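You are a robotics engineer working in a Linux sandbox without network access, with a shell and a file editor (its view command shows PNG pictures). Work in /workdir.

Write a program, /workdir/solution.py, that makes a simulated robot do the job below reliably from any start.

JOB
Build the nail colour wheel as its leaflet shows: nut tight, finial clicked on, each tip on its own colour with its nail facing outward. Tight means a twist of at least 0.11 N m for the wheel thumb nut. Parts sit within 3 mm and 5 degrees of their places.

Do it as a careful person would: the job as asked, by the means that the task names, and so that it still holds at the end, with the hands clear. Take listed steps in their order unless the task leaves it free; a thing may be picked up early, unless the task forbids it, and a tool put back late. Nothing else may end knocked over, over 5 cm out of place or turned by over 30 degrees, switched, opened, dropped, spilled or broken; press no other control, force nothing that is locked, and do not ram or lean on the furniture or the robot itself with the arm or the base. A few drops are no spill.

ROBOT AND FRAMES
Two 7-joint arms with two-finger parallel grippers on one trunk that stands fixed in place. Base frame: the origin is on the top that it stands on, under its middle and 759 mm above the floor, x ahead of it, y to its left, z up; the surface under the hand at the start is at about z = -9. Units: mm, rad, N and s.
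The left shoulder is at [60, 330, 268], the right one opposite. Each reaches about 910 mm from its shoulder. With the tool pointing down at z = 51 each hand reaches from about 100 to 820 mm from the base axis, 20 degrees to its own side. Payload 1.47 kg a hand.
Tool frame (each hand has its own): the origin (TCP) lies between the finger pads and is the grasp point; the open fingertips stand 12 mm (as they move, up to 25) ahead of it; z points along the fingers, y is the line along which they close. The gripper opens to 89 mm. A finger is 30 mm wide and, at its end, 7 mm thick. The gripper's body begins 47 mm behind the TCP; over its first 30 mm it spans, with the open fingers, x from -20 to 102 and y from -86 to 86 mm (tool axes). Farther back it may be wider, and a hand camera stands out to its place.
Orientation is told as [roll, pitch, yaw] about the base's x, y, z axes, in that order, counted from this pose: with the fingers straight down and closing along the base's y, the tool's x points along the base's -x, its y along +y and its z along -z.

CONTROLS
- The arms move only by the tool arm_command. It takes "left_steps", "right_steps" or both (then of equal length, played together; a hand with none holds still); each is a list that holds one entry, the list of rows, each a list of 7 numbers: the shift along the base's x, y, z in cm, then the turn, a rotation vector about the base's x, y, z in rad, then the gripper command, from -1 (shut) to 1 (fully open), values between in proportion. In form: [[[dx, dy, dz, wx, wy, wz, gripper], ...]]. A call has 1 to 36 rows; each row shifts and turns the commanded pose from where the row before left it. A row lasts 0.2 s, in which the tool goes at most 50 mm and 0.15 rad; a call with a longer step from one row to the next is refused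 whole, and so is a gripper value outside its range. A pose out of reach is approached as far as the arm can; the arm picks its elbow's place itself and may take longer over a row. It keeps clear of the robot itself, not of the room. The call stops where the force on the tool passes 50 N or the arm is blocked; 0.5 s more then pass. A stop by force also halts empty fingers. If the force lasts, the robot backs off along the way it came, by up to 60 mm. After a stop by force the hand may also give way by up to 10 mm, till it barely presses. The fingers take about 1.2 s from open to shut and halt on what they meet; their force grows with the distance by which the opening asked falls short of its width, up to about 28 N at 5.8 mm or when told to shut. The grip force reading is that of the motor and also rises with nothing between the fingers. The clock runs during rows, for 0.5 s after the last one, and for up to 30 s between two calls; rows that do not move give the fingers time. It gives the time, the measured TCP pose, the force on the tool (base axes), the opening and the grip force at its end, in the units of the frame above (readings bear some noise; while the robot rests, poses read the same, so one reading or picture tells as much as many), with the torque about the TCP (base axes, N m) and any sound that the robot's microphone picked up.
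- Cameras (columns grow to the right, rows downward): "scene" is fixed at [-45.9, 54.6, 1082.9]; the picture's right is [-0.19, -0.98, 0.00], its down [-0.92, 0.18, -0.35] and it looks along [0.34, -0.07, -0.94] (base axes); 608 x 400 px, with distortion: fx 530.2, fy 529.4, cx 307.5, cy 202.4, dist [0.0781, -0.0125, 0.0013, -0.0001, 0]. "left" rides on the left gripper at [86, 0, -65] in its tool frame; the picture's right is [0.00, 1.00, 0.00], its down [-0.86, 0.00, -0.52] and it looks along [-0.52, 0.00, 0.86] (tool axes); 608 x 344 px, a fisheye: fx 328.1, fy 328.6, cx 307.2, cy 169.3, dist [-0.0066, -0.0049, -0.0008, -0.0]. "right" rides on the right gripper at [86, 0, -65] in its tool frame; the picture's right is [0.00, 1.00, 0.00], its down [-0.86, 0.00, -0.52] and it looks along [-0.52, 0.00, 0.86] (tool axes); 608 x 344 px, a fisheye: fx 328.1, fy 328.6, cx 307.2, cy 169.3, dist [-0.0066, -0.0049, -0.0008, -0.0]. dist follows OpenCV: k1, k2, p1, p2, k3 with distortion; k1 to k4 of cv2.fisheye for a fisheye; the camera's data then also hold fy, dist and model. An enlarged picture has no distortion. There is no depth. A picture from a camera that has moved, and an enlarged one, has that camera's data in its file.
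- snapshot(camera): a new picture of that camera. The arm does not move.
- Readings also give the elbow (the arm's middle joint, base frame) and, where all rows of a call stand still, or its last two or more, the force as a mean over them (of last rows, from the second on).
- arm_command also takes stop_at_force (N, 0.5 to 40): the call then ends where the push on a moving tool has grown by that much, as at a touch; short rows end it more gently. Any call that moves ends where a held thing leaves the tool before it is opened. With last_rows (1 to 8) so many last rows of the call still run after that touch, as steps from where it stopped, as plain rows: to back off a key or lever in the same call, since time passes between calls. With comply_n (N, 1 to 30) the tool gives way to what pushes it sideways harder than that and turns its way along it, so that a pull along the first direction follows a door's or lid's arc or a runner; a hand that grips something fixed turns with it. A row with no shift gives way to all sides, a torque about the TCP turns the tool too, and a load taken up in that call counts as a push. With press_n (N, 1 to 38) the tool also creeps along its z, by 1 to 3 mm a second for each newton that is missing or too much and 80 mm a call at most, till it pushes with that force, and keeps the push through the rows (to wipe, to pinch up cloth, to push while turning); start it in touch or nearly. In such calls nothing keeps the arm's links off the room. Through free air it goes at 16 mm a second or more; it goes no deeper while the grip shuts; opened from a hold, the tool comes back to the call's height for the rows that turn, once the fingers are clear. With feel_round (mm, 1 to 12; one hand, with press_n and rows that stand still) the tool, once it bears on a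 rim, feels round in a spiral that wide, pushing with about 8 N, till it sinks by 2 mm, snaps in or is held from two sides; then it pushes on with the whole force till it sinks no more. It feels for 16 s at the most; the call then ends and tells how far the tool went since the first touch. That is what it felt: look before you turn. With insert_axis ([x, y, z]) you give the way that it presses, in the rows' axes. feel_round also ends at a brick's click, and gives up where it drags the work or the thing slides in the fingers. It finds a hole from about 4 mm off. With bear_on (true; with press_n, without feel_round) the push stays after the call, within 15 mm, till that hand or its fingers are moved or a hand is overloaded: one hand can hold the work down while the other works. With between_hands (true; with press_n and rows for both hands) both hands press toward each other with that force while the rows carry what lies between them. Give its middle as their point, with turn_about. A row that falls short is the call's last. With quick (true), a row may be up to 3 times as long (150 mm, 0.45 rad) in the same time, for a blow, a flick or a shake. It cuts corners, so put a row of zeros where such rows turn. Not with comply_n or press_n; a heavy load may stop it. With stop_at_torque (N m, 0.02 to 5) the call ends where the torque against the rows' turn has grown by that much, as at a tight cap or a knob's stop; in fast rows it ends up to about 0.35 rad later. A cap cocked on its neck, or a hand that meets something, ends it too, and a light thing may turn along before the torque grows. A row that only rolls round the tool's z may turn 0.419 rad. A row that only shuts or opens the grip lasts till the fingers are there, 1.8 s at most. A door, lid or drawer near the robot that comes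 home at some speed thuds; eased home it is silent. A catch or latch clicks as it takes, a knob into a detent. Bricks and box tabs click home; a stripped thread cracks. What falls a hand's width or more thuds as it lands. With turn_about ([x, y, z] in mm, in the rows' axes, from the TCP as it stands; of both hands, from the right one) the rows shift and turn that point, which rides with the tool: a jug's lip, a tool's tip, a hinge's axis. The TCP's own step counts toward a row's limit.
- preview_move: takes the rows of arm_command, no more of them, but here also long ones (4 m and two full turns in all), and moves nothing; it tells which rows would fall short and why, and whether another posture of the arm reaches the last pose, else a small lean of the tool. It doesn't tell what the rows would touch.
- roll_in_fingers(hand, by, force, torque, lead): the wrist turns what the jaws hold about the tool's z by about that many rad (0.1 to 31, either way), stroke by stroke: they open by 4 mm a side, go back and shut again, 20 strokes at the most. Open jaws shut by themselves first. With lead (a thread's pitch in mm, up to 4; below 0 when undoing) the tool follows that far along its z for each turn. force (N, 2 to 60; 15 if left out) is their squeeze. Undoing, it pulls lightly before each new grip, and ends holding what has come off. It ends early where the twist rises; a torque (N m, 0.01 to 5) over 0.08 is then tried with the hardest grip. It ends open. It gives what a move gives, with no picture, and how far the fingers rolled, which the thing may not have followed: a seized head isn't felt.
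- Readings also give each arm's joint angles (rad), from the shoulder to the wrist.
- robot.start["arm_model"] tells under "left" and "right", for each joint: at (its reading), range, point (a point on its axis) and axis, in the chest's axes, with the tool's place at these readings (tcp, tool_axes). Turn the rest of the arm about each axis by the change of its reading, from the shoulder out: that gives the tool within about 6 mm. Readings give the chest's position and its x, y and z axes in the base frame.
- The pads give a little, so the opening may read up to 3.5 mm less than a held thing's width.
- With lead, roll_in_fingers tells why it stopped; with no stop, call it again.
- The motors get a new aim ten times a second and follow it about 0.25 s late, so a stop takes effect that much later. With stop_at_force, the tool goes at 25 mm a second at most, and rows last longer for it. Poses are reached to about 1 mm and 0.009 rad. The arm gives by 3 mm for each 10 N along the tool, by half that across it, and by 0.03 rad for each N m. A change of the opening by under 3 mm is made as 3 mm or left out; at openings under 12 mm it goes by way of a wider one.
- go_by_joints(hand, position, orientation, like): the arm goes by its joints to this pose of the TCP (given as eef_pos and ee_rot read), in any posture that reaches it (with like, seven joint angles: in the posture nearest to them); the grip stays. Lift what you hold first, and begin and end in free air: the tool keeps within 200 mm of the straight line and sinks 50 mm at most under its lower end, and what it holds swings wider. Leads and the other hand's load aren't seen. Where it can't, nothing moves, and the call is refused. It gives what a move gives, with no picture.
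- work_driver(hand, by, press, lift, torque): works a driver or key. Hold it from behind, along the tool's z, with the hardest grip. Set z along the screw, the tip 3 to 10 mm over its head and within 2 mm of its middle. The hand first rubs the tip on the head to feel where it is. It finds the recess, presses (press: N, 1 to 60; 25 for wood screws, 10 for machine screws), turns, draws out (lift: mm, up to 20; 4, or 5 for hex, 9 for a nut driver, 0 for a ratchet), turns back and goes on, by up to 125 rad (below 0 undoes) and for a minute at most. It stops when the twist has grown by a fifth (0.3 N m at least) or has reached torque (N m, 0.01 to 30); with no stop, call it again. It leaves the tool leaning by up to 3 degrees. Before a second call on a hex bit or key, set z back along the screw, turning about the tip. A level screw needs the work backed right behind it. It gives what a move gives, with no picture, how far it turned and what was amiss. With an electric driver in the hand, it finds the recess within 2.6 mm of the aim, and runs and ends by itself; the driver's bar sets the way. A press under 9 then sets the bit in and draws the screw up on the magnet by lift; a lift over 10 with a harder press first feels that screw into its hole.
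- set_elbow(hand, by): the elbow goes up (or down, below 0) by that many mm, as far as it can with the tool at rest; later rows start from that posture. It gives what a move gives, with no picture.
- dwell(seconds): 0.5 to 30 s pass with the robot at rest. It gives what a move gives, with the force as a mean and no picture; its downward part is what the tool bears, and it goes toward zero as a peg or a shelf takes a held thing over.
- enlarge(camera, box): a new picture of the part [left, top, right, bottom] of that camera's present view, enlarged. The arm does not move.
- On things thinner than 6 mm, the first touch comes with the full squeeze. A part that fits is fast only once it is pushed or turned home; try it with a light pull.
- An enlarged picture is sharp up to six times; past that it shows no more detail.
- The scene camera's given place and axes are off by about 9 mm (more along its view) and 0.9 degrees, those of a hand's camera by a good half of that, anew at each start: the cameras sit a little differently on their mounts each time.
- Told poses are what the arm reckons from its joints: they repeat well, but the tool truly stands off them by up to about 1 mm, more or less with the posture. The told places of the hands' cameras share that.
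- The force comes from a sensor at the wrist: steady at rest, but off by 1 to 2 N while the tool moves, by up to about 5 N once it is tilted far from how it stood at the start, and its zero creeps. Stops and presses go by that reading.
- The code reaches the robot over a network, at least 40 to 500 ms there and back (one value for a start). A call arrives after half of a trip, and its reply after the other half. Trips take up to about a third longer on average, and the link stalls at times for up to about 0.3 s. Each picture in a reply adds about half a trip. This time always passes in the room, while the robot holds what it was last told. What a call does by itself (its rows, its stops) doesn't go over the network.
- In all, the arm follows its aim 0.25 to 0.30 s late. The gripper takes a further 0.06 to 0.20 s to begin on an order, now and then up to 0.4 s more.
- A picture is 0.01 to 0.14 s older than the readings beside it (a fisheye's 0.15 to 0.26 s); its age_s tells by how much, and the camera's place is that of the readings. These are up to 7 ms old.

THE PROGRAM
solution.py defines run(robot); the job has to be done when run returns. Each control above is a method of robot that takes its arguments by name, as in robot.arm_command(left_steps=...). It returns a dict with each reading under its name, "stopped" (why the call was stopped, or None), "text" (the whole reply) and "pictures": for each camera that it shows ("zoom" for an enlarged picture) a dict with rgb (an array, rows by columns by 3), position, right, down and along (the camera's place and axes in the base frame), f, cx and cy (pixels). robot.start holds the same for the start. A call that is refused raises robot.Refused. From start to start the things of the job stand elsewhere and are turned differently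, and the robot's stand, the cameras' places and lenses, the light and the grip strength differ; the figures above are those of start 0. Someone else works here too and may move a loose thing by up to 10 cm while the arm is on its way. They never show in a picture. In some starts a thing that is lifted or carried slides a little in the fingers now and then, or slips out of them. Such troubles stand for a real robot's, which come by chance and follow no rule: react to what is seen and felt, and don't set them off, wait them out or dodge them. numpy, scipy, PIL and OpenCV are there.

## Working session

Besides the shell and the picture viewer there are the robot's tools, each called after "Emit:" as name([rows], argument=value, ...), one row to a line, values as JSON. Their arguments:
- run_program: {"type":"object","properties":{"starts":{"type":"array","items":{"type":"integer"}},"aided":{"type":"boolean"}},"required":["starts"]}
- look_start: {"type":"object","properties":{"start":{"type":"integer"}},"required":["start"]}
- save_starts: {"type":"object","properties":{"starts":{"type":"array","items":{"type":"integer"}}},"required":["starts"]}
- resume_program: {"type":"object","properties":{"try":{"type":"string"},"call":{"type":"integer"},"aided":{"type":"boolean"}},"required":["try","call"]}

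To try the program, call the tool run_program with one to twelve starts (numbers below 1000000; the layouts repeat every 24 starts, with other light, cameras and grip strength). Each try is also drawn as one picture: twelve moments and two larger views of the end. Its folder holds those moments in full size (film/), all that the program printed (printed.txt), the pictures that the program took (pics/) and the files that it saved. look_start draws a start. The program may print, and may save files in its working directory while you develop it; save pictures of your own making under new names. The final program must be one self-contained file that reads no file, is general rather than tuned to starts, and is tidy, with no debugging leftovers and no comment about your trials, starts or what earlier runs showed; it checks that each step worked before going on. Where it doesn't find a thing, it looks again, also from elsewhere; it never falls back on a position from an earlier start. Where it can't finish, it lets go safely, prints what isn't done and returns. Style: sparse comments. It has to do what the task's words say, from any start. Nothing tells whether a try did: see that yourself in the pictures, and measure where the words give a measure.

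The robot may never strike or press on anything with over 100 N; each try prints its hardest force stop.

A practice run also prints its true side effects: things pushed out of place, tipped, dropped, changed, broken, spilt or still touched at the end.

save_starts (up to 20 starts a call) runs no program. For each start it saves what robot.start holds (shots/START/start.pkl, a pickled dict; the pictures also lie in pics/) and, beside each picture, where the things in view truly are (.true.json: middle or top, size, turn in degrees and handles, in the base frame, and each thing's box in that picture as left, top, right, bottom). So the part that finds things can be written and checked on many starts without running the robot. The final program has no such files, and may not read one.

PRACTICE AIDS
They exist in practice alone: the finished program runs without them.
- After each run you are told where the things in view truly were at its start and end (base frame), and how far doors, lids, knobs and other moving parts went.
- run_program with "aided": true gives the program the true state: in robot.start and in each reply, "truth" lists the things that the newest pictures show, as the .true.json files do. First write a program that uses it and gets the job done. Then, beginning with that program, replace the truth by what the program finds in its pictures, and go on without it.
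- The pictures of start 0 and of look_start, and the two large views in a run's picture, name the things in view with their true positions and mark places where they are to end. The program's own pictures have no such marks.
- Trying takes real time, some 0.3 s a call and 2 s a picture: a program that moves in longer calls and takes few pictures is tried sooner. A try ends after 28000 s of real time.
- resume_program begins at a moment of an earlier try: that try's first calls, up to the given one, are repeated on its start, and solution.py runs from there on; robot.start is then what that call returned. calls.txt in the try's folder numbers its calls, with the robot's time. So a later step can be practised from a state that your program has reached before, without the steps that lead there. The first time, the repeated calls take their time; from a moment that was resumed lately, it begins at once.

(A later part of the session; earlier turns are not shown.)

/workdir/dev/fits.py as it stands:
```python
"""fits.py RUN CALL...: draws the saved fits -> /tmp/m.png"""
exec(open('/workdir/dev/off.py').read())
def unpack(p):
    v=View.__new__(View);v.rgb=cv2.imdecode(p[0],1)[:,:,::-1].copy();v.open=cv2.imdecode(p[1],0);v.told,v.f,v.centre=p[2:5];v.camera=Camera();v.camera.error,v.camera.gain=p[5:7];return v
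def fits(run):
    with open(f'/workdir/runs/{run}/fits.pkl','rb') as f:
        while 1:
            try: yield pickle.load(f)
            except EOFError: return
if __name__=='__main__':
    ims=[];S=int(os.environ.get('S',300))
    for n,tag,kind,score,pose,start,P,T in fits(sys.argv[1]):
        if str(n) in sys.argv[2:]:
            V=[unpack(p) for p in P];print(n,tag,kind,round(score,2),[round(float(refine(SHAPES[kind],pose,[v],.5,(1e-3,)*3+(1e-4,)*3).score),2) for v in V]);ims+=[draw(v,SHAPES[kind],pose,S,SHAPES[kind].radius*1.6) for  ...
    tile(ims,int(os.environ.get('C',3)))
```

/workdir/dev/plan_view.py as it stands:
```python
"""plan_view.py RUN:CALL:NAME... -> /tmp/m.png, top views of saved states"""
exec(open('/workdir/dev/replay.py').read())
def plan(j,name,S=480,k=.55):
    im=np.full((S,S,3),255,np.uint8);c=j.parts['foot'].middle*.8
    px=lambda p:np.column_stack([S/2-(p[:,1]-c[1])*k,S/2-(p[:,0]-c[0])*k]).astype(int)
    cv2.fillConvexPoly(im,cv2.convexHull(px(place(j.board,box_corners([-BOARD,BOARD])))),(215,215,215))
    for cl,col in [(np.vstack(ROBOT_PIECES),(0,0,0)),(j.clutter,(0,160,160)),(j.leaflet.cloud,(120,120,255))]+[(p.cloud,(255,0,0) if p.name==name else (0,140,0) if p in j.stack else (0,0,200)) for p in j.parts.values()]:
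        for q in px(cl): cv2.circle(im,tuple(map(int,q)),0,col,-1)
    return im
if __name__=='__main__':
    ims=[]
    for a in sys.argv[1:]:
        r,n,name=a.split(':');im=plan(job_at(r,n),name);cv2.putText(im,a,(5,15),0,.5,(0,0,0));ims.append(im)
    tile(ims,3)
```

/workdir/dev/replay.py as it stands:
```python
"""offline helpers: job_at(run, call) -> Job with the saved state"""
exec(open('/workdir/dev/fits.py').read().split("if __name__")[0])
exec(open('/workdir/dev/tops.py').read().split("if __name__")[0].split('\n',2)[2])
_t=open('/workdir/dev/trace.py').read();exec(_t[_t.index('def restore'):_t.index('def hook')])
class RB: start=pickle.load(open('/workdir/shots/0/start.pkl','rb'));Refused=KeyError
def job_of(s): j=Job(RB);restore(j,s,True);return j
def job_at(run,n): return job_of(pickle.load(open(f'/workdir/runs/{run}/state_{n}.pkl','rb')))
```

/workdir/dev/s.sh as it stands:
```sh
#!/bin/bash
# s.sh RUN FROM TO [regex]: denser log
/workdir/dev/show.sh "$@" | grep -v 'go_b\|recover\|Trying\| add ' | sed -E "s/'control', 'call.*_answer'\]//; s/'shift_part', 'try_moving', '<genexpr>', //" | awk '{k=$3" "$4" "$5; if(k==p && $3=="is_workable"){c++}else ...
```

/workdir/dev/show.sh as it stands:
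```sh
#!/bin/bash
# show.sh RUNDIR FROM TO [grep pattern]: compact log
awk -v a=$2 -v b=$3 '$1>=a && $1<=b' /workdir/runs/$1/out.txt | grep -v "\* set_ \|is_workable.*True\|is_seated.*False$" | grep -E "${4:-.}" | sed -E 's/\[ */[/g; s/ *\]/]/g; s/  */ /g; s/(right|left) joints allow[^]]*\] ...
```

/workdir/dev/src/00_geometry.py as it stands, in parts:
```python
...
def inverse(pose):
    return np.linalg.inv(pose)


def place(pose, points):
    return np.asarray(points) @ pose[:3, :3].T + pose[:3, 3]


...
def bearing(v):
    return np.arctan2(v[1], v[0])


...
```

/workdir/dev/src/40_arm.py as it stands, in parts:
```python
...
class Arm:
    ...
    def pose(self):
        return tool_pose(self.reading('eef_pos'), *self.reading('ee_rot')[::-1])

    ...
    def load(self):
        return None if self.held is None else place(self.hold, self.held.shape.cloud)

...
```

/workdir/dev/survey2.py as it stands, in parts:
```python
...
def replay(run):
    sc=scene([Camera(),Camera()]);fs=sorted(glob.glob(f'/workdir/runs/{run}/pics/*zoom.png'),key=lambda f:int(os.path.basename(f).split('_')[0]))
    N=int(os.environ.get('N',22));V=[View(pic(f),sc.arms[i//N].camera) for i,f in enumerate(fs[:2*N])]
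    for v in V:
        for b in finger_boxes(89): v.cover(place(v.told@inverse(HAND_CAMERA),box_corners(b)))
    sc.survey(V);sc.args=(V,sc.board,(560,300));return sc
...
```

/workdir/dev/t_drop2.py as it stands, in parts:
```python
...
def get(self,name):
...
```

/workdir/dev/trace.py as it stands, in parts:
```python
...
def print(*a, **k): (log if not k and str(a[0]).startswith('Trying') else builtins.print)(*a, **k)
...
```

Emit:
run_program(starts=[168,171,173,175,177,179,180,182,184,186,188,190], aided=true)

```text
start 168: the program ran to its end; ended at 2813 s after 1696 calls; force stops 0; side effects: none; picture: runs/032_start168/film.png
truly, at the start (base frame, mm): wheel foot middle [279.0, 94.0, 46.0], turned -97.0 degrees; wheel collar middle [142.0, 116.0, 2.0], turned -82.0 degrees; shade wheel middle [241.0, 372.0, 10.0], turned 88.0 degrees; shade tip middle [398.0, -222.0, 23.0], turned -42.0 degrees; shade tip middle [276.0, -363.0, 15.0], turned -4.0 degrees; shade tip middle [139.0, -6.0, -1.0], turned -89.0 degrees; shade tip middle [356.0, -230.0, 23.0], turned 48.0 degrees; shade tip middle [299.0, -185.0, 23.0], turned 34.0 degrees; shade tip middle [469.0, -259.0, -1.0], turned 104.0 degrees; shade tip middle [102.0, -208.0, 15.0], turned -78.0 degrees; shade tip middle [356.0, -272.0, 23.0], turned -85.0 degrees; shade tip middle [166.0, -225.0, 15.0], turned 108.0 degrees; shade tip middle [230.0, -49.0, 23.0], turned 88.0 degrees; wheel thumb nut middle [224.0, 241.0, 6.0], turned -124.0 degrees; wheel finial middle [321.0, 254.0, 11.0], turned 103.0 degrees; colour wheel leaflet middle [512.0, 140.0, 123.0], turned -87.0 degrees
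truly, at the end (base frame, mm): wheel foot middle [322.0, 52.0, 46.0], turned -98.0 degrees; wheel collar middle [322.0, 51.0, 30.0], turned -6.0 degrees; shade wheel middle [322.0, 52.0, 56.0], turned 109.0 degrees; shade tip middle [382.0, 73.0, 74.0], turned 108.0 degrees; shade tip middle [359.0, 104.0, 74.0], turned 144.0 degrees; shade tip middle [321.0, 116.0, 74.0], turned -179.0 degrees; shade tip middle [284.0, 103.0, 74.0], turned -142.0 degrees; shade tip middle [261.0, 71.0, 74.0], turned -106.0 degrees; shade tip middle [262.0, 31.0, 74.0], turned -71.0 degrees; shade tip middle [285.0, 0.0, 74.0], turned -35.0 degrees; shade tip middle [323.0, -12.0, 74.0], turned 0.0 degrees; shade tip middle [360.0, 1.0, 74.0], turned 36.0 degrees; shade tip middle [383.0, 33.0, 74.0], turned 74.0 degrees; wheel thumb nut middle [322.0, 52.0, 75.0], turned -98.0 degrees; wheel finial middle [322.0, 52.0, 99.0], turned -151.0 degrees
The colour wheel is built.

start 171: the program ran to its end; ended at 2334 s after 1548 calls; force stops 0; side effects: none; picture: runs/032_start171/film.png
truly, at the start (base frame, mm): wheel foot middle [340.0, 321.0, 50.0], turned -102.0 degrees; wheel collar middle [335.0, 420.0, 18.0], turned -15.0 degrees; shade wheel middle [311.0, 602.0, 14.0], turned -120.0 degrees; shade tip middle [350.0, 67.0, 27.0], turned -166.0 degrees; shade tip middle [64.0, -48.0, 19.0], turned -158.0 degrees; shade tip middle [285.0, -3.0, 27.0], turned 171.0 degrees; shade tip middle [396.0, 0.0, 3.0], turned -105.0 degrees; shade tip middle [276.0, 97.0, 27.0], turned 102.0 degrees; shade tip middle [199.0, 192.0, 27.0], turned 168.0 degrees; shade tip middle [208.0, 141.0, 27.0], turned 104.0 degrees; shade tip middle [200.0, -103.0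, 19.0], turned 77.0 degrees; shade tip middle [232.0, 181.0, 27.0], turned -128.0 degrees; wheel thumb nut middle [233.0, 325.0, 10.0], turned -76.0 degrees; wheel finial middle [436.0, 460.0, 14.0], turned -141.0 degrees; colour wheel leaflet middle [556.0, 248.0, 127.0], turned -104.0 degrees; wheel board middle [321.0, 326.0, -1.0], turned -102.0 degrees
truly, at the end (base frame, mm): wheel foot middle [380.0, 406.0, 50.0], turned -103.0 degrees; wheel collar middle [380.0, 406.0, 34.0], turned 93.0 degrees; shade wheel middle [380.0, 406.0, 60.0], turned -96.0 degrees; shade tip middle [316.0, 413.0, 78.0], turned -92.0 degrees; shade tip middle [325.0, 374.0, 78.0], turned -61.0 degrees; shade tip middle [354.0, 348.0, 78.0], turned -25.0 degrees; shade tip middle [393.0, 344.0, 78.0], turned 12.0 degrees; shade tip middle [427.0, 363.0, 78.0], turned 48.0 degrees; shade tip middle [443.0, 399.0, 78.0], turned 84.0 degrees; shade tip middle [435.0, 438.0, 78.0], turned 121.0 degrees; shade tip middle [406.0, 464.0, 78.0], turned 156.0 degrees; shade tip middle [367.0, 469.0, 78.0], turned -167.0 degrees; shade tip middle [333.0, 449.0, 78.0], turned -132.0 degrees; wheel thumb nut middle [380.0, 406.0, 79.0], turned -102.0 degrees; wheel finial middle [380.0, 406.0, 103.0], turned 169.0 degrees
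The colour wheel is built.

start 173: the program ran to its end; ended at 3870 s after 2604 calls; force stops 0; side effects: none; picture: runs/032_start173/film.png
truly, at the start (base frame, mm): wheel foot middle [334.0, 289.0, 55.0], turned 146.0 degrees; wheel collar middle [446.0, 440.0, 23.0], turned -8.0 degrees; shade wheel middle [529.0, 564.0, 19.0], turned 81.0 degrees; shade tip middle [231.0, 72.0, 32.0], turned 34.0 degrees; shade tip middle [-70.0, 72.0, 24.0], turned -150.0 degrees; shade tip middle [210.0, 305.0, 32.0], turned -173.0 degrees; shade tip middle [147.0, 215.0, 32.0], turned -156.0 degrees; shade tip middle [292.0, 407.0, 32.0], turned 122.0 degrees; shade tip middle [80.0, 44.0, 32.0], turned -137.0 degrees; shade tip middle [123.0, 49.0, 32.0], turned -146.0 degrees; shade tip middle [-67.0, 277.0, 24.0], turned 82.0 degrees; shade tip middle [221.0, 221.0, 32.0], turned -87.0 degrees; wheel thumb nut middle [366.0, 419.0, 15.0], turned -116.0 degrees; wheel finial middle [441.0, 348.0, 20.0], turned 6.0 degrees; colour wheel leaflet middle [487.0, 139.0, 132.0], turned -137.0 degrees; wheel board middle [337.0, 317.0, 4.0], turned -134.0 degrees
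truly, at the end (base frame, mm): wheel foot middle [388.0, 311.0, 55.0], turned 146.0 degrees; wheel collar middle [388.0, 311.0, 39.0], turned 36.0 degrees; shade wheel middle [388.0, 311.0, 65.0], turned -164.0 degrees; shade tip middle [369.0, 372.0, 83.0], turned -162.0 degrees; shade tip middle [337.0, 350.0, 83.0], turned -126.0 degrees; shade tip middle [324.0, 313.0, 83.0], turned -92.0 degrees; shade tip middle [335.0, 275.0, 83.0], turned -55.0 degrees; shade tip middle [366.0, 251.0, 83.0], turned -21.0 degrees; shade tip middle [22.0, 54.0, 8.0], turned -117.0 degrees; shade tip middle [438.0, 272.0, 83.0], turned 52.0 degrees; shade tip middle [451.0, 310.0, 83.0], turned 87.0 degrees; shade tip middle [440.0, 347.0, 83.0], turned 124.0 degrees; shade tip middle [409.0, 371.0, 83.0], turned 160.0 degrees; wheel thumb nut middle [388.0, 311.0, 84.0], turned 145.0 degrees; wheel finial middle [388.0, 311.0, 108.0], turned -101.0 degrees; client towel middle [-11.0, -143.0, 29.0], its own corners [[-110.0, -108.0, 3.0], [22.0, -143.0, 2.0], [120.0, -220.0, 3.0], [-100.0, -87.0, 29.0]], 19% lying open
CRASH SystemError('time cap')

start 175: the program ran to its end; ended at 2142 s after 1310 calls; force stops 0; side effects: none; picture: runs/032_start175/film.png
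truly, at the start (base frame, mm): wheel foot middle [333.0, -361.0, 50.0], turned -11.0 degrees; wheel collar middle [271.0, -243.0, 19.0], turned -174.0 degrees; shade wheel middle [137.0, -106.0, 15.0], turned -39.0 degrees; shade tip middle [697.0, -409.0, 29.0], turned 99.0 degrees; shade tip middle [520.0, -595.0, 21.0], turned 114.0 degrees; shade tip middle [661.0, -368.0, 29.0], turned -92.0 degrees; shade tip middle [403.0, -240.0, 29.0], turned 136.0 degrees; shade tip middle [561.0, -365.0, 29.0], turned 28.0 degrees; shade tip middle [490.0, -359.0, 29.0], turned 34.0 degrees; shade tip middle [689.0, -561.0, 21.0], turned 2.0 degrees; shade tip middle [475.0, -396.0, 29.0], turned -59.0 degrees; shade tip middle [490.0, -628.0, 21.0], turned 165.0 degrees; shade tip middle [597.0, -339.0, 29.0], turned -101.0 degrees; wheel thumb nut middle [329.0, -192.0, 11.0], turned 5.0 degrees; wheel finial middle [418.0, -126.0, 8.0], turned 83.0 degrees; colour wheel leaflet middle [493.0, -38.0, 129.0], turned -36.0 degrees
truly, at the end (base frame, mm): wheel foot middle [393.0, -312.0, 51.0], turned -22.0 degrees; wheel collar middle [393.0, -312.0, 35.0], turned 159.0 degrees; shade wheel middle [393.0, -312.0, 61.0], turned -118.0 degrees; shade tip middle [336.0, -282.0, 80.0], turned -119.0 degrees; shade tip middle [329.0, -321.0, 80.0], turned -83.0 degrees; shade tip middle [346.0, -357.0, 80.0], turned -45.0 degrees; shade tip middle [381.0, -375.0, 80.0], turned -10.0 degrees; shade tip middle [420.0, -370.0, 80.0], turned 24.0 degrees; shade tip middle [449.0, -342.0, 80.0], turned 62.0 degrees; shade tip middle [456.0, -304.0, 80.0], turned 98.0 degrees; shade tip middle [439.0, -268.0, 80.0], turned 134.0 degrees; shade tip middle [404.0, -250.0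, 80.0], turned 171.0 degrees; shade tip middle [365.0, -255.0, 80.0], turned -154.0 degrees; wheel thumb nut middle [393.0, -312.0, 80.0], turned -42.0 degrees; wheel finial middle [393.0, -312.0, 104.0], turned 142.0 degrees
The colour wheel is built.

start 177: the program ran to its end; ended at 3054 s after 1981 calls; force stops 0; side effects: none; picture: runs/032_start177/film.png
truly, at the start (base frame, mm): wheel foot middle [382.0, 281.0, 45.0], turned 155.0 degrees; wheel collar middle [461.0, 459.0, 2.0], turned 34.0 degrees; shade wheel middle [607.0, 505.0, 9.0], turned -87.0 degrees; shade tip middle [88.0, 6.0, -1.0], turned 132.0 degrees; shade tip middle [128.0, 182.0, -1.0], turned -141.0 degrees; shade tip middle [248.0, 177.0, 23.0], turned 96.0 degrees; shade tip middle [472.0, 362.0, 23.0], turned 156.0 degrees; shade tip middle [236.0, 285.0, -1.0], turned 38.0 degrees; shade tip middle [220.0, -44.0, 23.0], turned 141.0 degrees; shade tip middle [214.0, 131.0, 23.0], turned 52.0 degrees; shade tip middle [249.0, 36.0, 23.0], turned 166.0 degrees; shade tip middle [51.0, 151.0, 15.0], turned -166.0 degrees; shade tip middle [176.0, -19.0, 23.0], turned -176.0 degrees; wheel thumb nut middle [527.0, 362.0, 6.0], turned -139.0 degrees; wheel finial middle [522.0, 300.0, 10.0], turned 120.0 degrees; colour wheel leaflet middle [576.0, 82.0, 123.0], turned -142.0 degrees
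truly, at the end (base frame, mm): wheel foot middle [387.0, 278.0, 45.0], turned 156.0 degrees; wheel collar middle [387.0, 278.0, 29.0], turned 106.0 degrees; shade wheel middle [387.0, 278.0, 55.0], turned -102.0 degrees; shade tip middle [324.0, 291.0, 74.0], turned -103.0 degrees; shade tip middle [328.0, 252.0, 74.0], turned -66.0 degrees; shade tip middle [355.0, 222.0, 74.0], turned -29.0 degrees; shade tip middle [393.0, 214.0, 74.0], turned 7.0 degrees; shade tip middle [429.0, 231.0, 74.0], turned 42.0 degrees; shade tip middle [449.0, 265.0, 74.0], turned 79.0 degrees; shade tip middle [444.0, 304.0, 74.0], turned 115.0 degrees; shade tip middle [418.0, 333.0, 74.0], turned 149.0 degrees; shade tip middle [379.0, 341.0, 74.0], turned -172.0 degrees; shade tip middle [343.0, 325.0, 74.0], turned -136.0 degrees; wheel thumb nut middle [387.0, 278.0, 74.0], turned 162.0 degrees; wheel finial middle [387.0, 278.0, 99.0], turned 108.0 degrees
The colour wheel is built.

start 179: the program ran to its end; ended at 2936 s after 1797 calls; force stops 0; side effects: none; picture: runs/032_start179/film.png
truly, at the start (base frame, mm): wheel foot middle [243.0, 395.0, 46.0], turned 64.0 degrees; wheel collar middle [249.0, 540.0, 14.0], turned 80.0 degrees; shade wheel middle [283.0, 681.0, 10.0], turned -116.0 degrees; shade tip middle [257.0, 207.0, 24.0], turned -102.0 degrees; shade tip middle [106.0, -42.0, 16.0], turned 57.0 degrees; shade tip middle [221.0, 224.0, 24.0], turned -8.0 degrees; shade tip middle [244.0, 160.0, 24.0], turned -47.0 degrees; shade tip middle [386.0, 105.0, 24.0], turned 108.0 degrees; shade tip middle [379.0, 43.0, 24.0], turned -100.0 degrees; shade tip middle [154.0, -38.0, 16.0], turned -145.0 degrees; shade tip middle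 [305.0, 262.0, 24.0], turned 89.0 degrees; shade tip middle [442.0, 13.0, 0.0], turned 94.0 degrees; wheel thumb nut middle [264.0, 281.0, 7.0], turned -32.0 degrees; wheel finial middle [394.0, 258.0, 11.0], turned -8.0 degrees; colour wheel leaflet middle [548.0, 355.0, 124.0], turned -97.0 degrees; wheel board middle [315.0, 374.0, -5.0], turned -93.0 degrees
truly, at the end (base frame, mm): wheel foot middle [361.0, 463.0, 46.0], turned 66.0 degrees; wheel collar middle [361.0, 463.0, 30.0], turned 19.0 degrees; shade wheel middle [361.0, 463.0, 56.0], turned -95.0 degrees; shade tip middle [297.0, 468.0, 75.0], turned -94.0 degrees; shade tip middle [306.0, 430.0, 75.0], turned -60.0 degrees; shade tip middle [336.0, 404.0, 75.0], turned -23.0 degrees; shade tip middle [375.0, 400.0, 75.0], turned 13.0 degrees; shade tip middle [409.0, 421.0, 75.0], turned 49.0 degrees; shade tip middle [424.0, 457.0, 75.0], turned 86.0 degrees; shade tip middle [415.0, 496.0, 75.0], turned 121.0 degrees; shade tip middle [385.0, 521.0, 75.0], turned 158.0 degrees; shade tip middle [346.0, 525.0, 75.0], turned -167.0 degrees; shade tip middle [312.0, 504.0, 75.0], turned -130.0 degrees; wheel thumb nut middle [361.0, 463.0, 75.0], turned -77.0 degrees; wheel finial middle [361.0, 463.0, 100.0], turned -108.0 degrees
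The colour wheel is built.

start 180: the program ran to its end; ended at 3017 s after 1659 calls; force stops 0; side effects: none; picture: runs/032_start180/film.png
truly, at the start (base frame, mm): wheel foot middle [457.0, 252.0, 48.0], turned -140.0 degrees; wheel collar middle [344.0, 278.0, 16.0], turned -75.0 degrees; shade wheel middle [655.0, 460.0, 12.0], turned -140.0 degrees; shade tip middle [316.0, 194.0, 25.0], turned 132.0 degrees; shade tip middle [152.0, 110.0, 25.0], turned 8.0 degrees; shade tip middle [214.0, 34.0, 25.0], turned -167.0 degrees; shade tip middle [293.0, 24.0, 25.0], turned -52.0 degrees; shade tip middle [279.0, 138.0, 25.0], turned -26.0 degrees; shade tip middle [276.0, -56.0, 1.0], turned 37.0 degrees; shade tip middle [151.0, 249.0, 17.0], turned 3.0 degrees; shade tip middle [277.0, 221.0, 25.0], turned 37.0 degrees; shade tip middle [164.0, 205.0, 17.0], turned 160.0 degrees; shade tip middle [369.0, 191.0, 25.0], turned 123.0 degrees; wheel thumb nut middle [485.0, 359.0, 8.0], turned -104.0 degrees; wheel finial middle [709.0, 302.0, 4.0], turned 29.0 degrees; colour wheel leaflet middle [560.0, 62.0, 125.0], turned -136.0 degrees
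truly, at the end (base frame, mm): wheel foot middle [457.0, 252.0, 48.0], turned -141.0 degrees; wheel collar middle [457.0, 252.0, 32.0], turned -13.0 degrees; shade wheel middle [458.0, 252.0, 58.0], turned 63.0 degrees; shade tip middle [515.0, 224.0, 76.0], turned 65.0 degrees; shade tip middle [521.0, 263.0, 76.0], turned 99.0 degrees; shade tip middle [503.0, 298.0, 76.0], turned 135.0 degrees; shade tip middle [468.0, 315.0, 76.0], turned 172.0 degrees; shade tip middle [429.0, 309.0, 76.0], turned -153.0 degrees; shade tip middle [401.0, 281.0, 76.0], turned -117.0 degrees; shade tip middle [395.0, 242.0, 76.0], turned -81.0 degrees; shade tip middle [413.0, 207.0, 76.0], turned -46.0 degrees; shade tip middle [448.0, 189.0, 76.0], turned -9.0 degrees; shade tip middle [487.0, 196.0, 76.0], turned 28.0 degrees; wheel thumb nut middle [457.0, 252.0, 77.0], turned -86.0 degrees; wheel finial middle [457.0, 252.0, 101.0], turned -173.0 degrees
The colour wheel is built.

start 182: the program ran to its end; ended at 2435 s after 1843 calls; force stops 0; side effects: none; picture: runs/032_start182/film.png
truly, at the start (base frame, mm): wheel foot middle [447.0, -228.0, 53.0], turned -37.0 degrees; wheel collar middle [311.0, -189.0, 21.0], turned 29.0 degrees; shade wheel middle [160.0, -85.0, 17.0], turned 115.0 degrees; shade tip middle [513.0, -356.0, 31.0], turned 12.0 degrees; shade tip middle [706.0, -609.0, 23.0], turned -160.0 degrees; shade tip middle [424.0, -331.0, 31.0], turned 42.0 degrees; shade tip middle [554.0, -406.0, 31.0], turned 0.0 degrees; shade tip middle [511.0, -476.0, 7.0], turned -35.0 degrees; shade tip middle [745.0, -383.0, 31.0], turned -117.0 degrees; shade tip middle [500.0, -582.0, 23.0], turned -79.0 degrees; shade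 tip middle [535.0, -308.0, 31.0], turned 80.0 degrees; shade tip middle [529.0, -543.0, 23.0], turned 135.0 degrees; shade tip middle [587.0, -333.0, 31.0], turned 77.0 degrees; wheel thumb nut middle [378.0, -294.0, 14.0], turned 134.0 degrees; wheel finial middle [381.0, -49.0, 10.0], turned 40.0 degrees; colour wheel leaflet middle [582.0, -48.0, 131.0], turned -37.0 degrees
truly, at the end (base frame, mm): wheel foot middle [453.0, -228.0, 53.0], turned -40.0 degrees; wheel collar middle [453.0, -228.0, 37.0], turned 16.0 degrees; shade wheel middle [452.0, -228.0, 63.0], turned 100.0 degrees; shade tip middle [515.0, -217.0, 82.0], turned 100.0 degrees; shade tip middle [497.0, -182.0, 82.0], turned 138.0 degrees; shade tip middle [461.0, -165.0, 82.0], turned 173.0 degrees; shade tip middle [422.0, -172.0, 82.0], turned -149.0 degrees; shade tip middle [395.0, -200.0, 82.0], turned -113.0 degrees; shade tip middle [390.0, -239.0, 82.0], turned -78.0 degrees; shade tip middle [408.0, -274.0, 82.0], turned -44.0 degrees; shade tip middle [444.0, -291.0, 82.0], turned -8.0 degrees; shade tip middle [482.0, -284.0, 82.0], turned 27.0 degrees; shade tip middle [510.0, -256.0, 82.0], turned 65.0 degrees; wheel thumb nut middle [453.0, -228.0, 82.0], turned 109.0 degrees; wheel finial middle [453.0, -228.0, 106.0], turned 25.0 degrees
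The colour wheel is built.

start 184: the program ran to its end; ended at 2827 s after 1852 calls; force stops 0; side effects: none; picture: runs/032_start184/film.png
truly, at the start (base frame, mm): wheel foot middle [370.0, -295.0, 49.0], turned 60.0 degrees; wheel collar middle [293.0, -370.0, 17.0], turned -118.0 degrees; shade wheel middle [134.0, -102.0, 13.0], turned -43.0 degrees; shade tip middle [405.0, -458.0, 27.0], turned 87.0 degrees; shade tip middle [484.0, -598.0, 19.0], turned 90.0 degrees; shade tip middle [477.0, -367.0, 27.0], turned 171.0 degrees; shade tip middle [222.0, -248.0, 27.0], turned 87.0 degrees; shade tip middle [234.0, -295.0, 27.0], turned 2.0 degrees; shade tip middle [598.0, -414.0, 27.0], turned -28.0 degrees; shade tip middle [533.0, -511.0, 27.0], turned 65.0 degrees; shade tip middle [628.0, -444.0, 27.0], turned -41.0 degrees; shade tip middle [654.0, -609.0, 19.0], turned -81.0 degrees; shade tip middle [446.0, -472.0, 27.0], turned 7.0 degrees; wheel thumb nut middle [258.0, -217.0, 9.0], turned 5.0 degrees; wheel finial middle [480.0, -224.0, 6.0], turned 58.0 degrees; colour wheel leaflet middle [461.0, -61.0, 126.0], turned -43.0 degrees
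truly, at the end (base frame, mm): wheel foot middle [386.0, -279.0, 49.0], turned 63.0 degrees; wheel collar middle [386.0, -280.0, 33.0], turned 11.0 degrees; shade wheel middle [386.0, -280.0, 59.0], turned -28.0 degrees; shade tip middle [356.0, -336.0, 78.0], turned -28.0 degrees; shade tip middle [395.0, -343.0, 78.0], turned 7.0 degrees; shade tip middle [431.0, -326.0, 78.0], turned 43.0 degrees; shade tip middle [449.0, -291.0, 78.0], turned 80.0 degrees; shade tip middle [444.0, -252.0, 78.0], turned 117.0 degrees; shade tip middle [417.0, -223.0, 78.0], turned 152.0 degrees; shade tip middle [378.0, -217.0, 78.0], turned -171.0 degrees; shade tip middle [342.0, -234.0, 78.0], turned -135.0 degrees; shade tip middle [324.0, -269.0, 78.0], turned -100.0 degrees; shade tip middle [329.0, -308.0, 78.0], turned -66.0 degrees; wheel thumb nut middle [386.0, -279.0, 78.0], turned -57.0 degrees; wheel finial middle [386.0, -279.0, 102.0], turned -1.0 degrees
The colour wheel is built.

start 186: the program ran to its end; ended at 2563 s after 1420 calls; force stops 0; side effects: none; picture: runs/032_start186/film.png
truly, at the start (base frame, mm): wheel foot middle [336.0, 364.0, 46.0], turned -96.0 degrees; wheel collar middle [244.0, 418.0, 14.0], turned 103.0 degrees; shade wheel middle [338.0, 650.0, 10.0], turned -96.0 degrees; shade tip middle [415.0, 6.0, -1.0], turned 92.0 degrees; shade tip middle [168.0, -9.0, 15.0], turned 80.0 degrees; shade tip middle [228.0, 258.0, 23.0], turned -175.0 degrees; shade tip middle [314.0, 230.0, 23.0], turned -9.0 degrees; shade tip middle [224.0, 217.0, 23.0], turned -69.0 degrees; shade tip middle [325.0, 195.0, 23.0], turned -10.0 degrees; shade tip middle [92.0, 144.0, 15.0], turned 103.0 degrees; shade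 tip middle [310.0, 159.0, 23.0], turned 68.0 degrees; shade tip middle [114.0, 104.0, 15.0], turned -96.0 degrees; shade tip middle [368.0, 35.0, 23.0], turned 6.0 degrees; wheel thumb nut middle [268.0, 224.0, 6.0], turned -80.0 degrees; wheel finial middle [386.0, 178.0, 11.0], turned 148.0 degrees; colour wheel leaflet middle [548.0, 335.0, 123.0], turned -99.0 degrees
truly, at the end (base frame, mm): wheel foot middle [367.0, 452.0, 46.0], turned -92.0 degrees; wheel collar middle [366.0, 451.0, 30.0], turned -158.0 degrees; shade wheel middle [366.0, 452.0, 56.0], turned -120.0 degrees; shade tip middle [311.0, 483.0, 74.0], turned -119.0 degrees; shade tip middle [303.0, 444.0, 74.0], turned -83.0 degrees; shade tip middle [319.0, 409.0, 74.0], turned -49.0 degrees; shade tip middle [353.0, 389.0, 74.0], turned -13.0 degrees; shade tip middle [392.0, 393.0, 74.0], turned 25.0 degrees; shade tip middle [422.0, 420.0, 74.0], turned 59.0 degrees; shade tip middle [430.0, 459.0, 74.0], turned 98.0 degrees; shade tip middle [413.0, 495.0, 74.0], turned 134.0 degrees; shade tip middle [379.0, 514.0, 74.0], turned 169.0 degrees; shade tip middle [340.0, 510.0, 74.0], turned -157.0 degrees; wheel thumb nut middle [367.0, 452.0, 75.0], turned 34.0 degrees; wheel finial middle [367.0, 452.0, 99.0], turned -18.0 degrees
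The colour wheel is built.

start 188: the program ran to its end; ended at 3610 s after 2300 calls; force stops 0; side effects: none; picture: runs/032_start188/film.png
truly, at the start (base frame, mm): wheel foot middle [351.0, -231.0, 46.0], turned 141.0 degrees; wheel collar middle [261.0, -293.0, 14.0], turned 26.0 degrees; shade wheel middle [143.0, -110.0, 10.0], turned -37.0 degrees; shade tip middle [418.0, -428.0, 23.0], turned -117.0 degrees; shade tip middle [648.0, -541.0, 23.0], turned 80.0 degrees; shade tip middle [544.0, -400.0, 23.0], turned -57.0 degrees; shade tip middle [459.0, -327.0, 23.0], turned -149.0 degrees; shade tip middle [621.0, -474.0, 23.0], turned -149.0 degrees; shade tip middle [490.0, -380.0, 23.0], turned -73.0 degrees; shade tip middle [467.0, -578.0, 15.0], turned 105.0 degrees; shade tip middle [642.0, -305.0, -1.0], turned -30.0 degrees; shade tip middle [546.0, -598.0, 15.0], turned 155.0 degrees; shade tip middle [428.0, -288.0, 23.0], turned 128.0 degrees; wheel thumb nut middle [398.0, -383.0, 6.0], turned 18.0 degrees; wheel finial middle [469.0, -246.0, 11.0], turned -8.0 degrees; colour wheel leaflet middle [493.0, -80.0, 123.0], turned -41.0 degrees
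truly, at the end (base frame, mm): wheel foot middle [377.0, -224.0, 46.0], turned 142.0 degrees; wheel collar middle [378.0, -224.0, 30.0], turned 26.0 degrees; shade wheel middle [377.0, -224.0, 56.0], turned -94.0 degrees; shade tip middle [313.0, -220.0, 74.0], turned -94.0 degrees; shade tip middle [323.0, -258.0, 74.0], turned -58.0 degrees; shade tip middle [353.0, -283.0, 74.0], turned -24.0 degrees; shade tip middle [392.0, -286.0, 74.0], turned 14.0 degrees; shade tip middle [426.0, -265.0, 74.0], turned 51.0 degrees; shade tip middle [441.0, -228.0, 74.0], turned 86.0 degrees; shade tip middle [431.0, -190.0, 74.0], turned 124.0 degrees; shade tip middle [593.0, -401.0, 7.0], turned -30.0 degrees; shade tip middle [361.0, -162.0, 74.0], turned -166.0 degrees; shade tip middle [328.0, -183.0, 74.0], turned -129.0 degrees; wheel thumb nut middle [377.0, -224.0, 75.0], turned -152.0 degrees; wheel finial middle [377.0, -224.0, 99.0], turned -113.0 degrees
Not in place: pink

start 190: the program ran to its end; ended at 2662 s after 1527 calls; force stops 0; side effects: none; picture: runs/032_start190/film.png
truly, at the start (base frame, mm): wheel foot middle [308.0, -135.0, 52.0], turned 114.0 degrees; wheel collar middle [187.0, -169.0, 8.0], turned -77.0 degrees; shade wheel middle [249.0, 147.0, 16.0], turned 165.0 degrees; shade tip middle [418.0, -486.0, 29.0], turned -149.0 degrees; shade tip middle [244.0, -506.0, 21.0], turned 83.0 degrees; shade tip middle [375.0, -421.0, 29.0], turned -113.0 degrees; shade tip middle [256.0, -347.0, 29.0], turned 22.0 degrees; shade tip middle [293.0, -251.0, 29.0], turned -137.0 degrees; shade tip middle [291.0, -320.0, 29.0], turned 169.0 degrees; shade tip middle [142.0, -545.0, 21.0], turned 39.0 degrees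; shade tip middle [481.0, -476.0, 29.0], turned -71.0 degrees; shade tip middle [190.0, -500.0, 21.0], turned 139.0 degrees; shade tip middle [251.0, -264.0, 29.0], turned -175.0 degrees; wheel thumb nut middle [351.0, -280.0, 12.0], turned -115.0 degrees; wheel finial middle [410.0, -238.0, 17.0], turned 71.0 degrees; colour wheel leaflet middle [549.0, -93.0, 129.0], turned -80.0 degrees
truly, at the end (base frame, mm): wheel foot middle [336.0, -54.0, 52.0], turned 115.0 degrees; wheel collar middle [336.0, -54.0, 36.0], turned -18.0 degrees; shade wheel middle [336.0, -54.0, 62.0], turned 153.0 degrees; shade tip middle [364.0, 4.0, 80.0], turned 154.0 degrees; shade tip middle [326.0, 9.0, 80.0], turned -168.0 degrees; shade tip middle [291.0, -8.0, 80.0], turned -134.0 degrees; shade tip middle [273.0, -44.0, 80.0], turned -98.0 degrees; shade tip middle [279.0, -83.0, 80.0], turned -63.0 degrees; shade tip middle [308.0, -110.0, 80.0], turned -28.0 degrees; shade tip middle [347.0, -116.0, 80.0], turned 9.0 degrees; shade tip middle [382.0, -98.0, 80.0], turned 44.0 degrees; shade tip middle [399.0, -63.0, 80.0], turned 82.0 degrees; shade tip middle [393.0, -24.0, 80.0], turned 117.0 degrees; wheel thumb nut middle [336.0, -54.0, 81.0], turned -66.0 degrees; wheel finial middle [336.0, -54.0, 105.0], turned 176.0 degrees
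The colour wheel is built.
```

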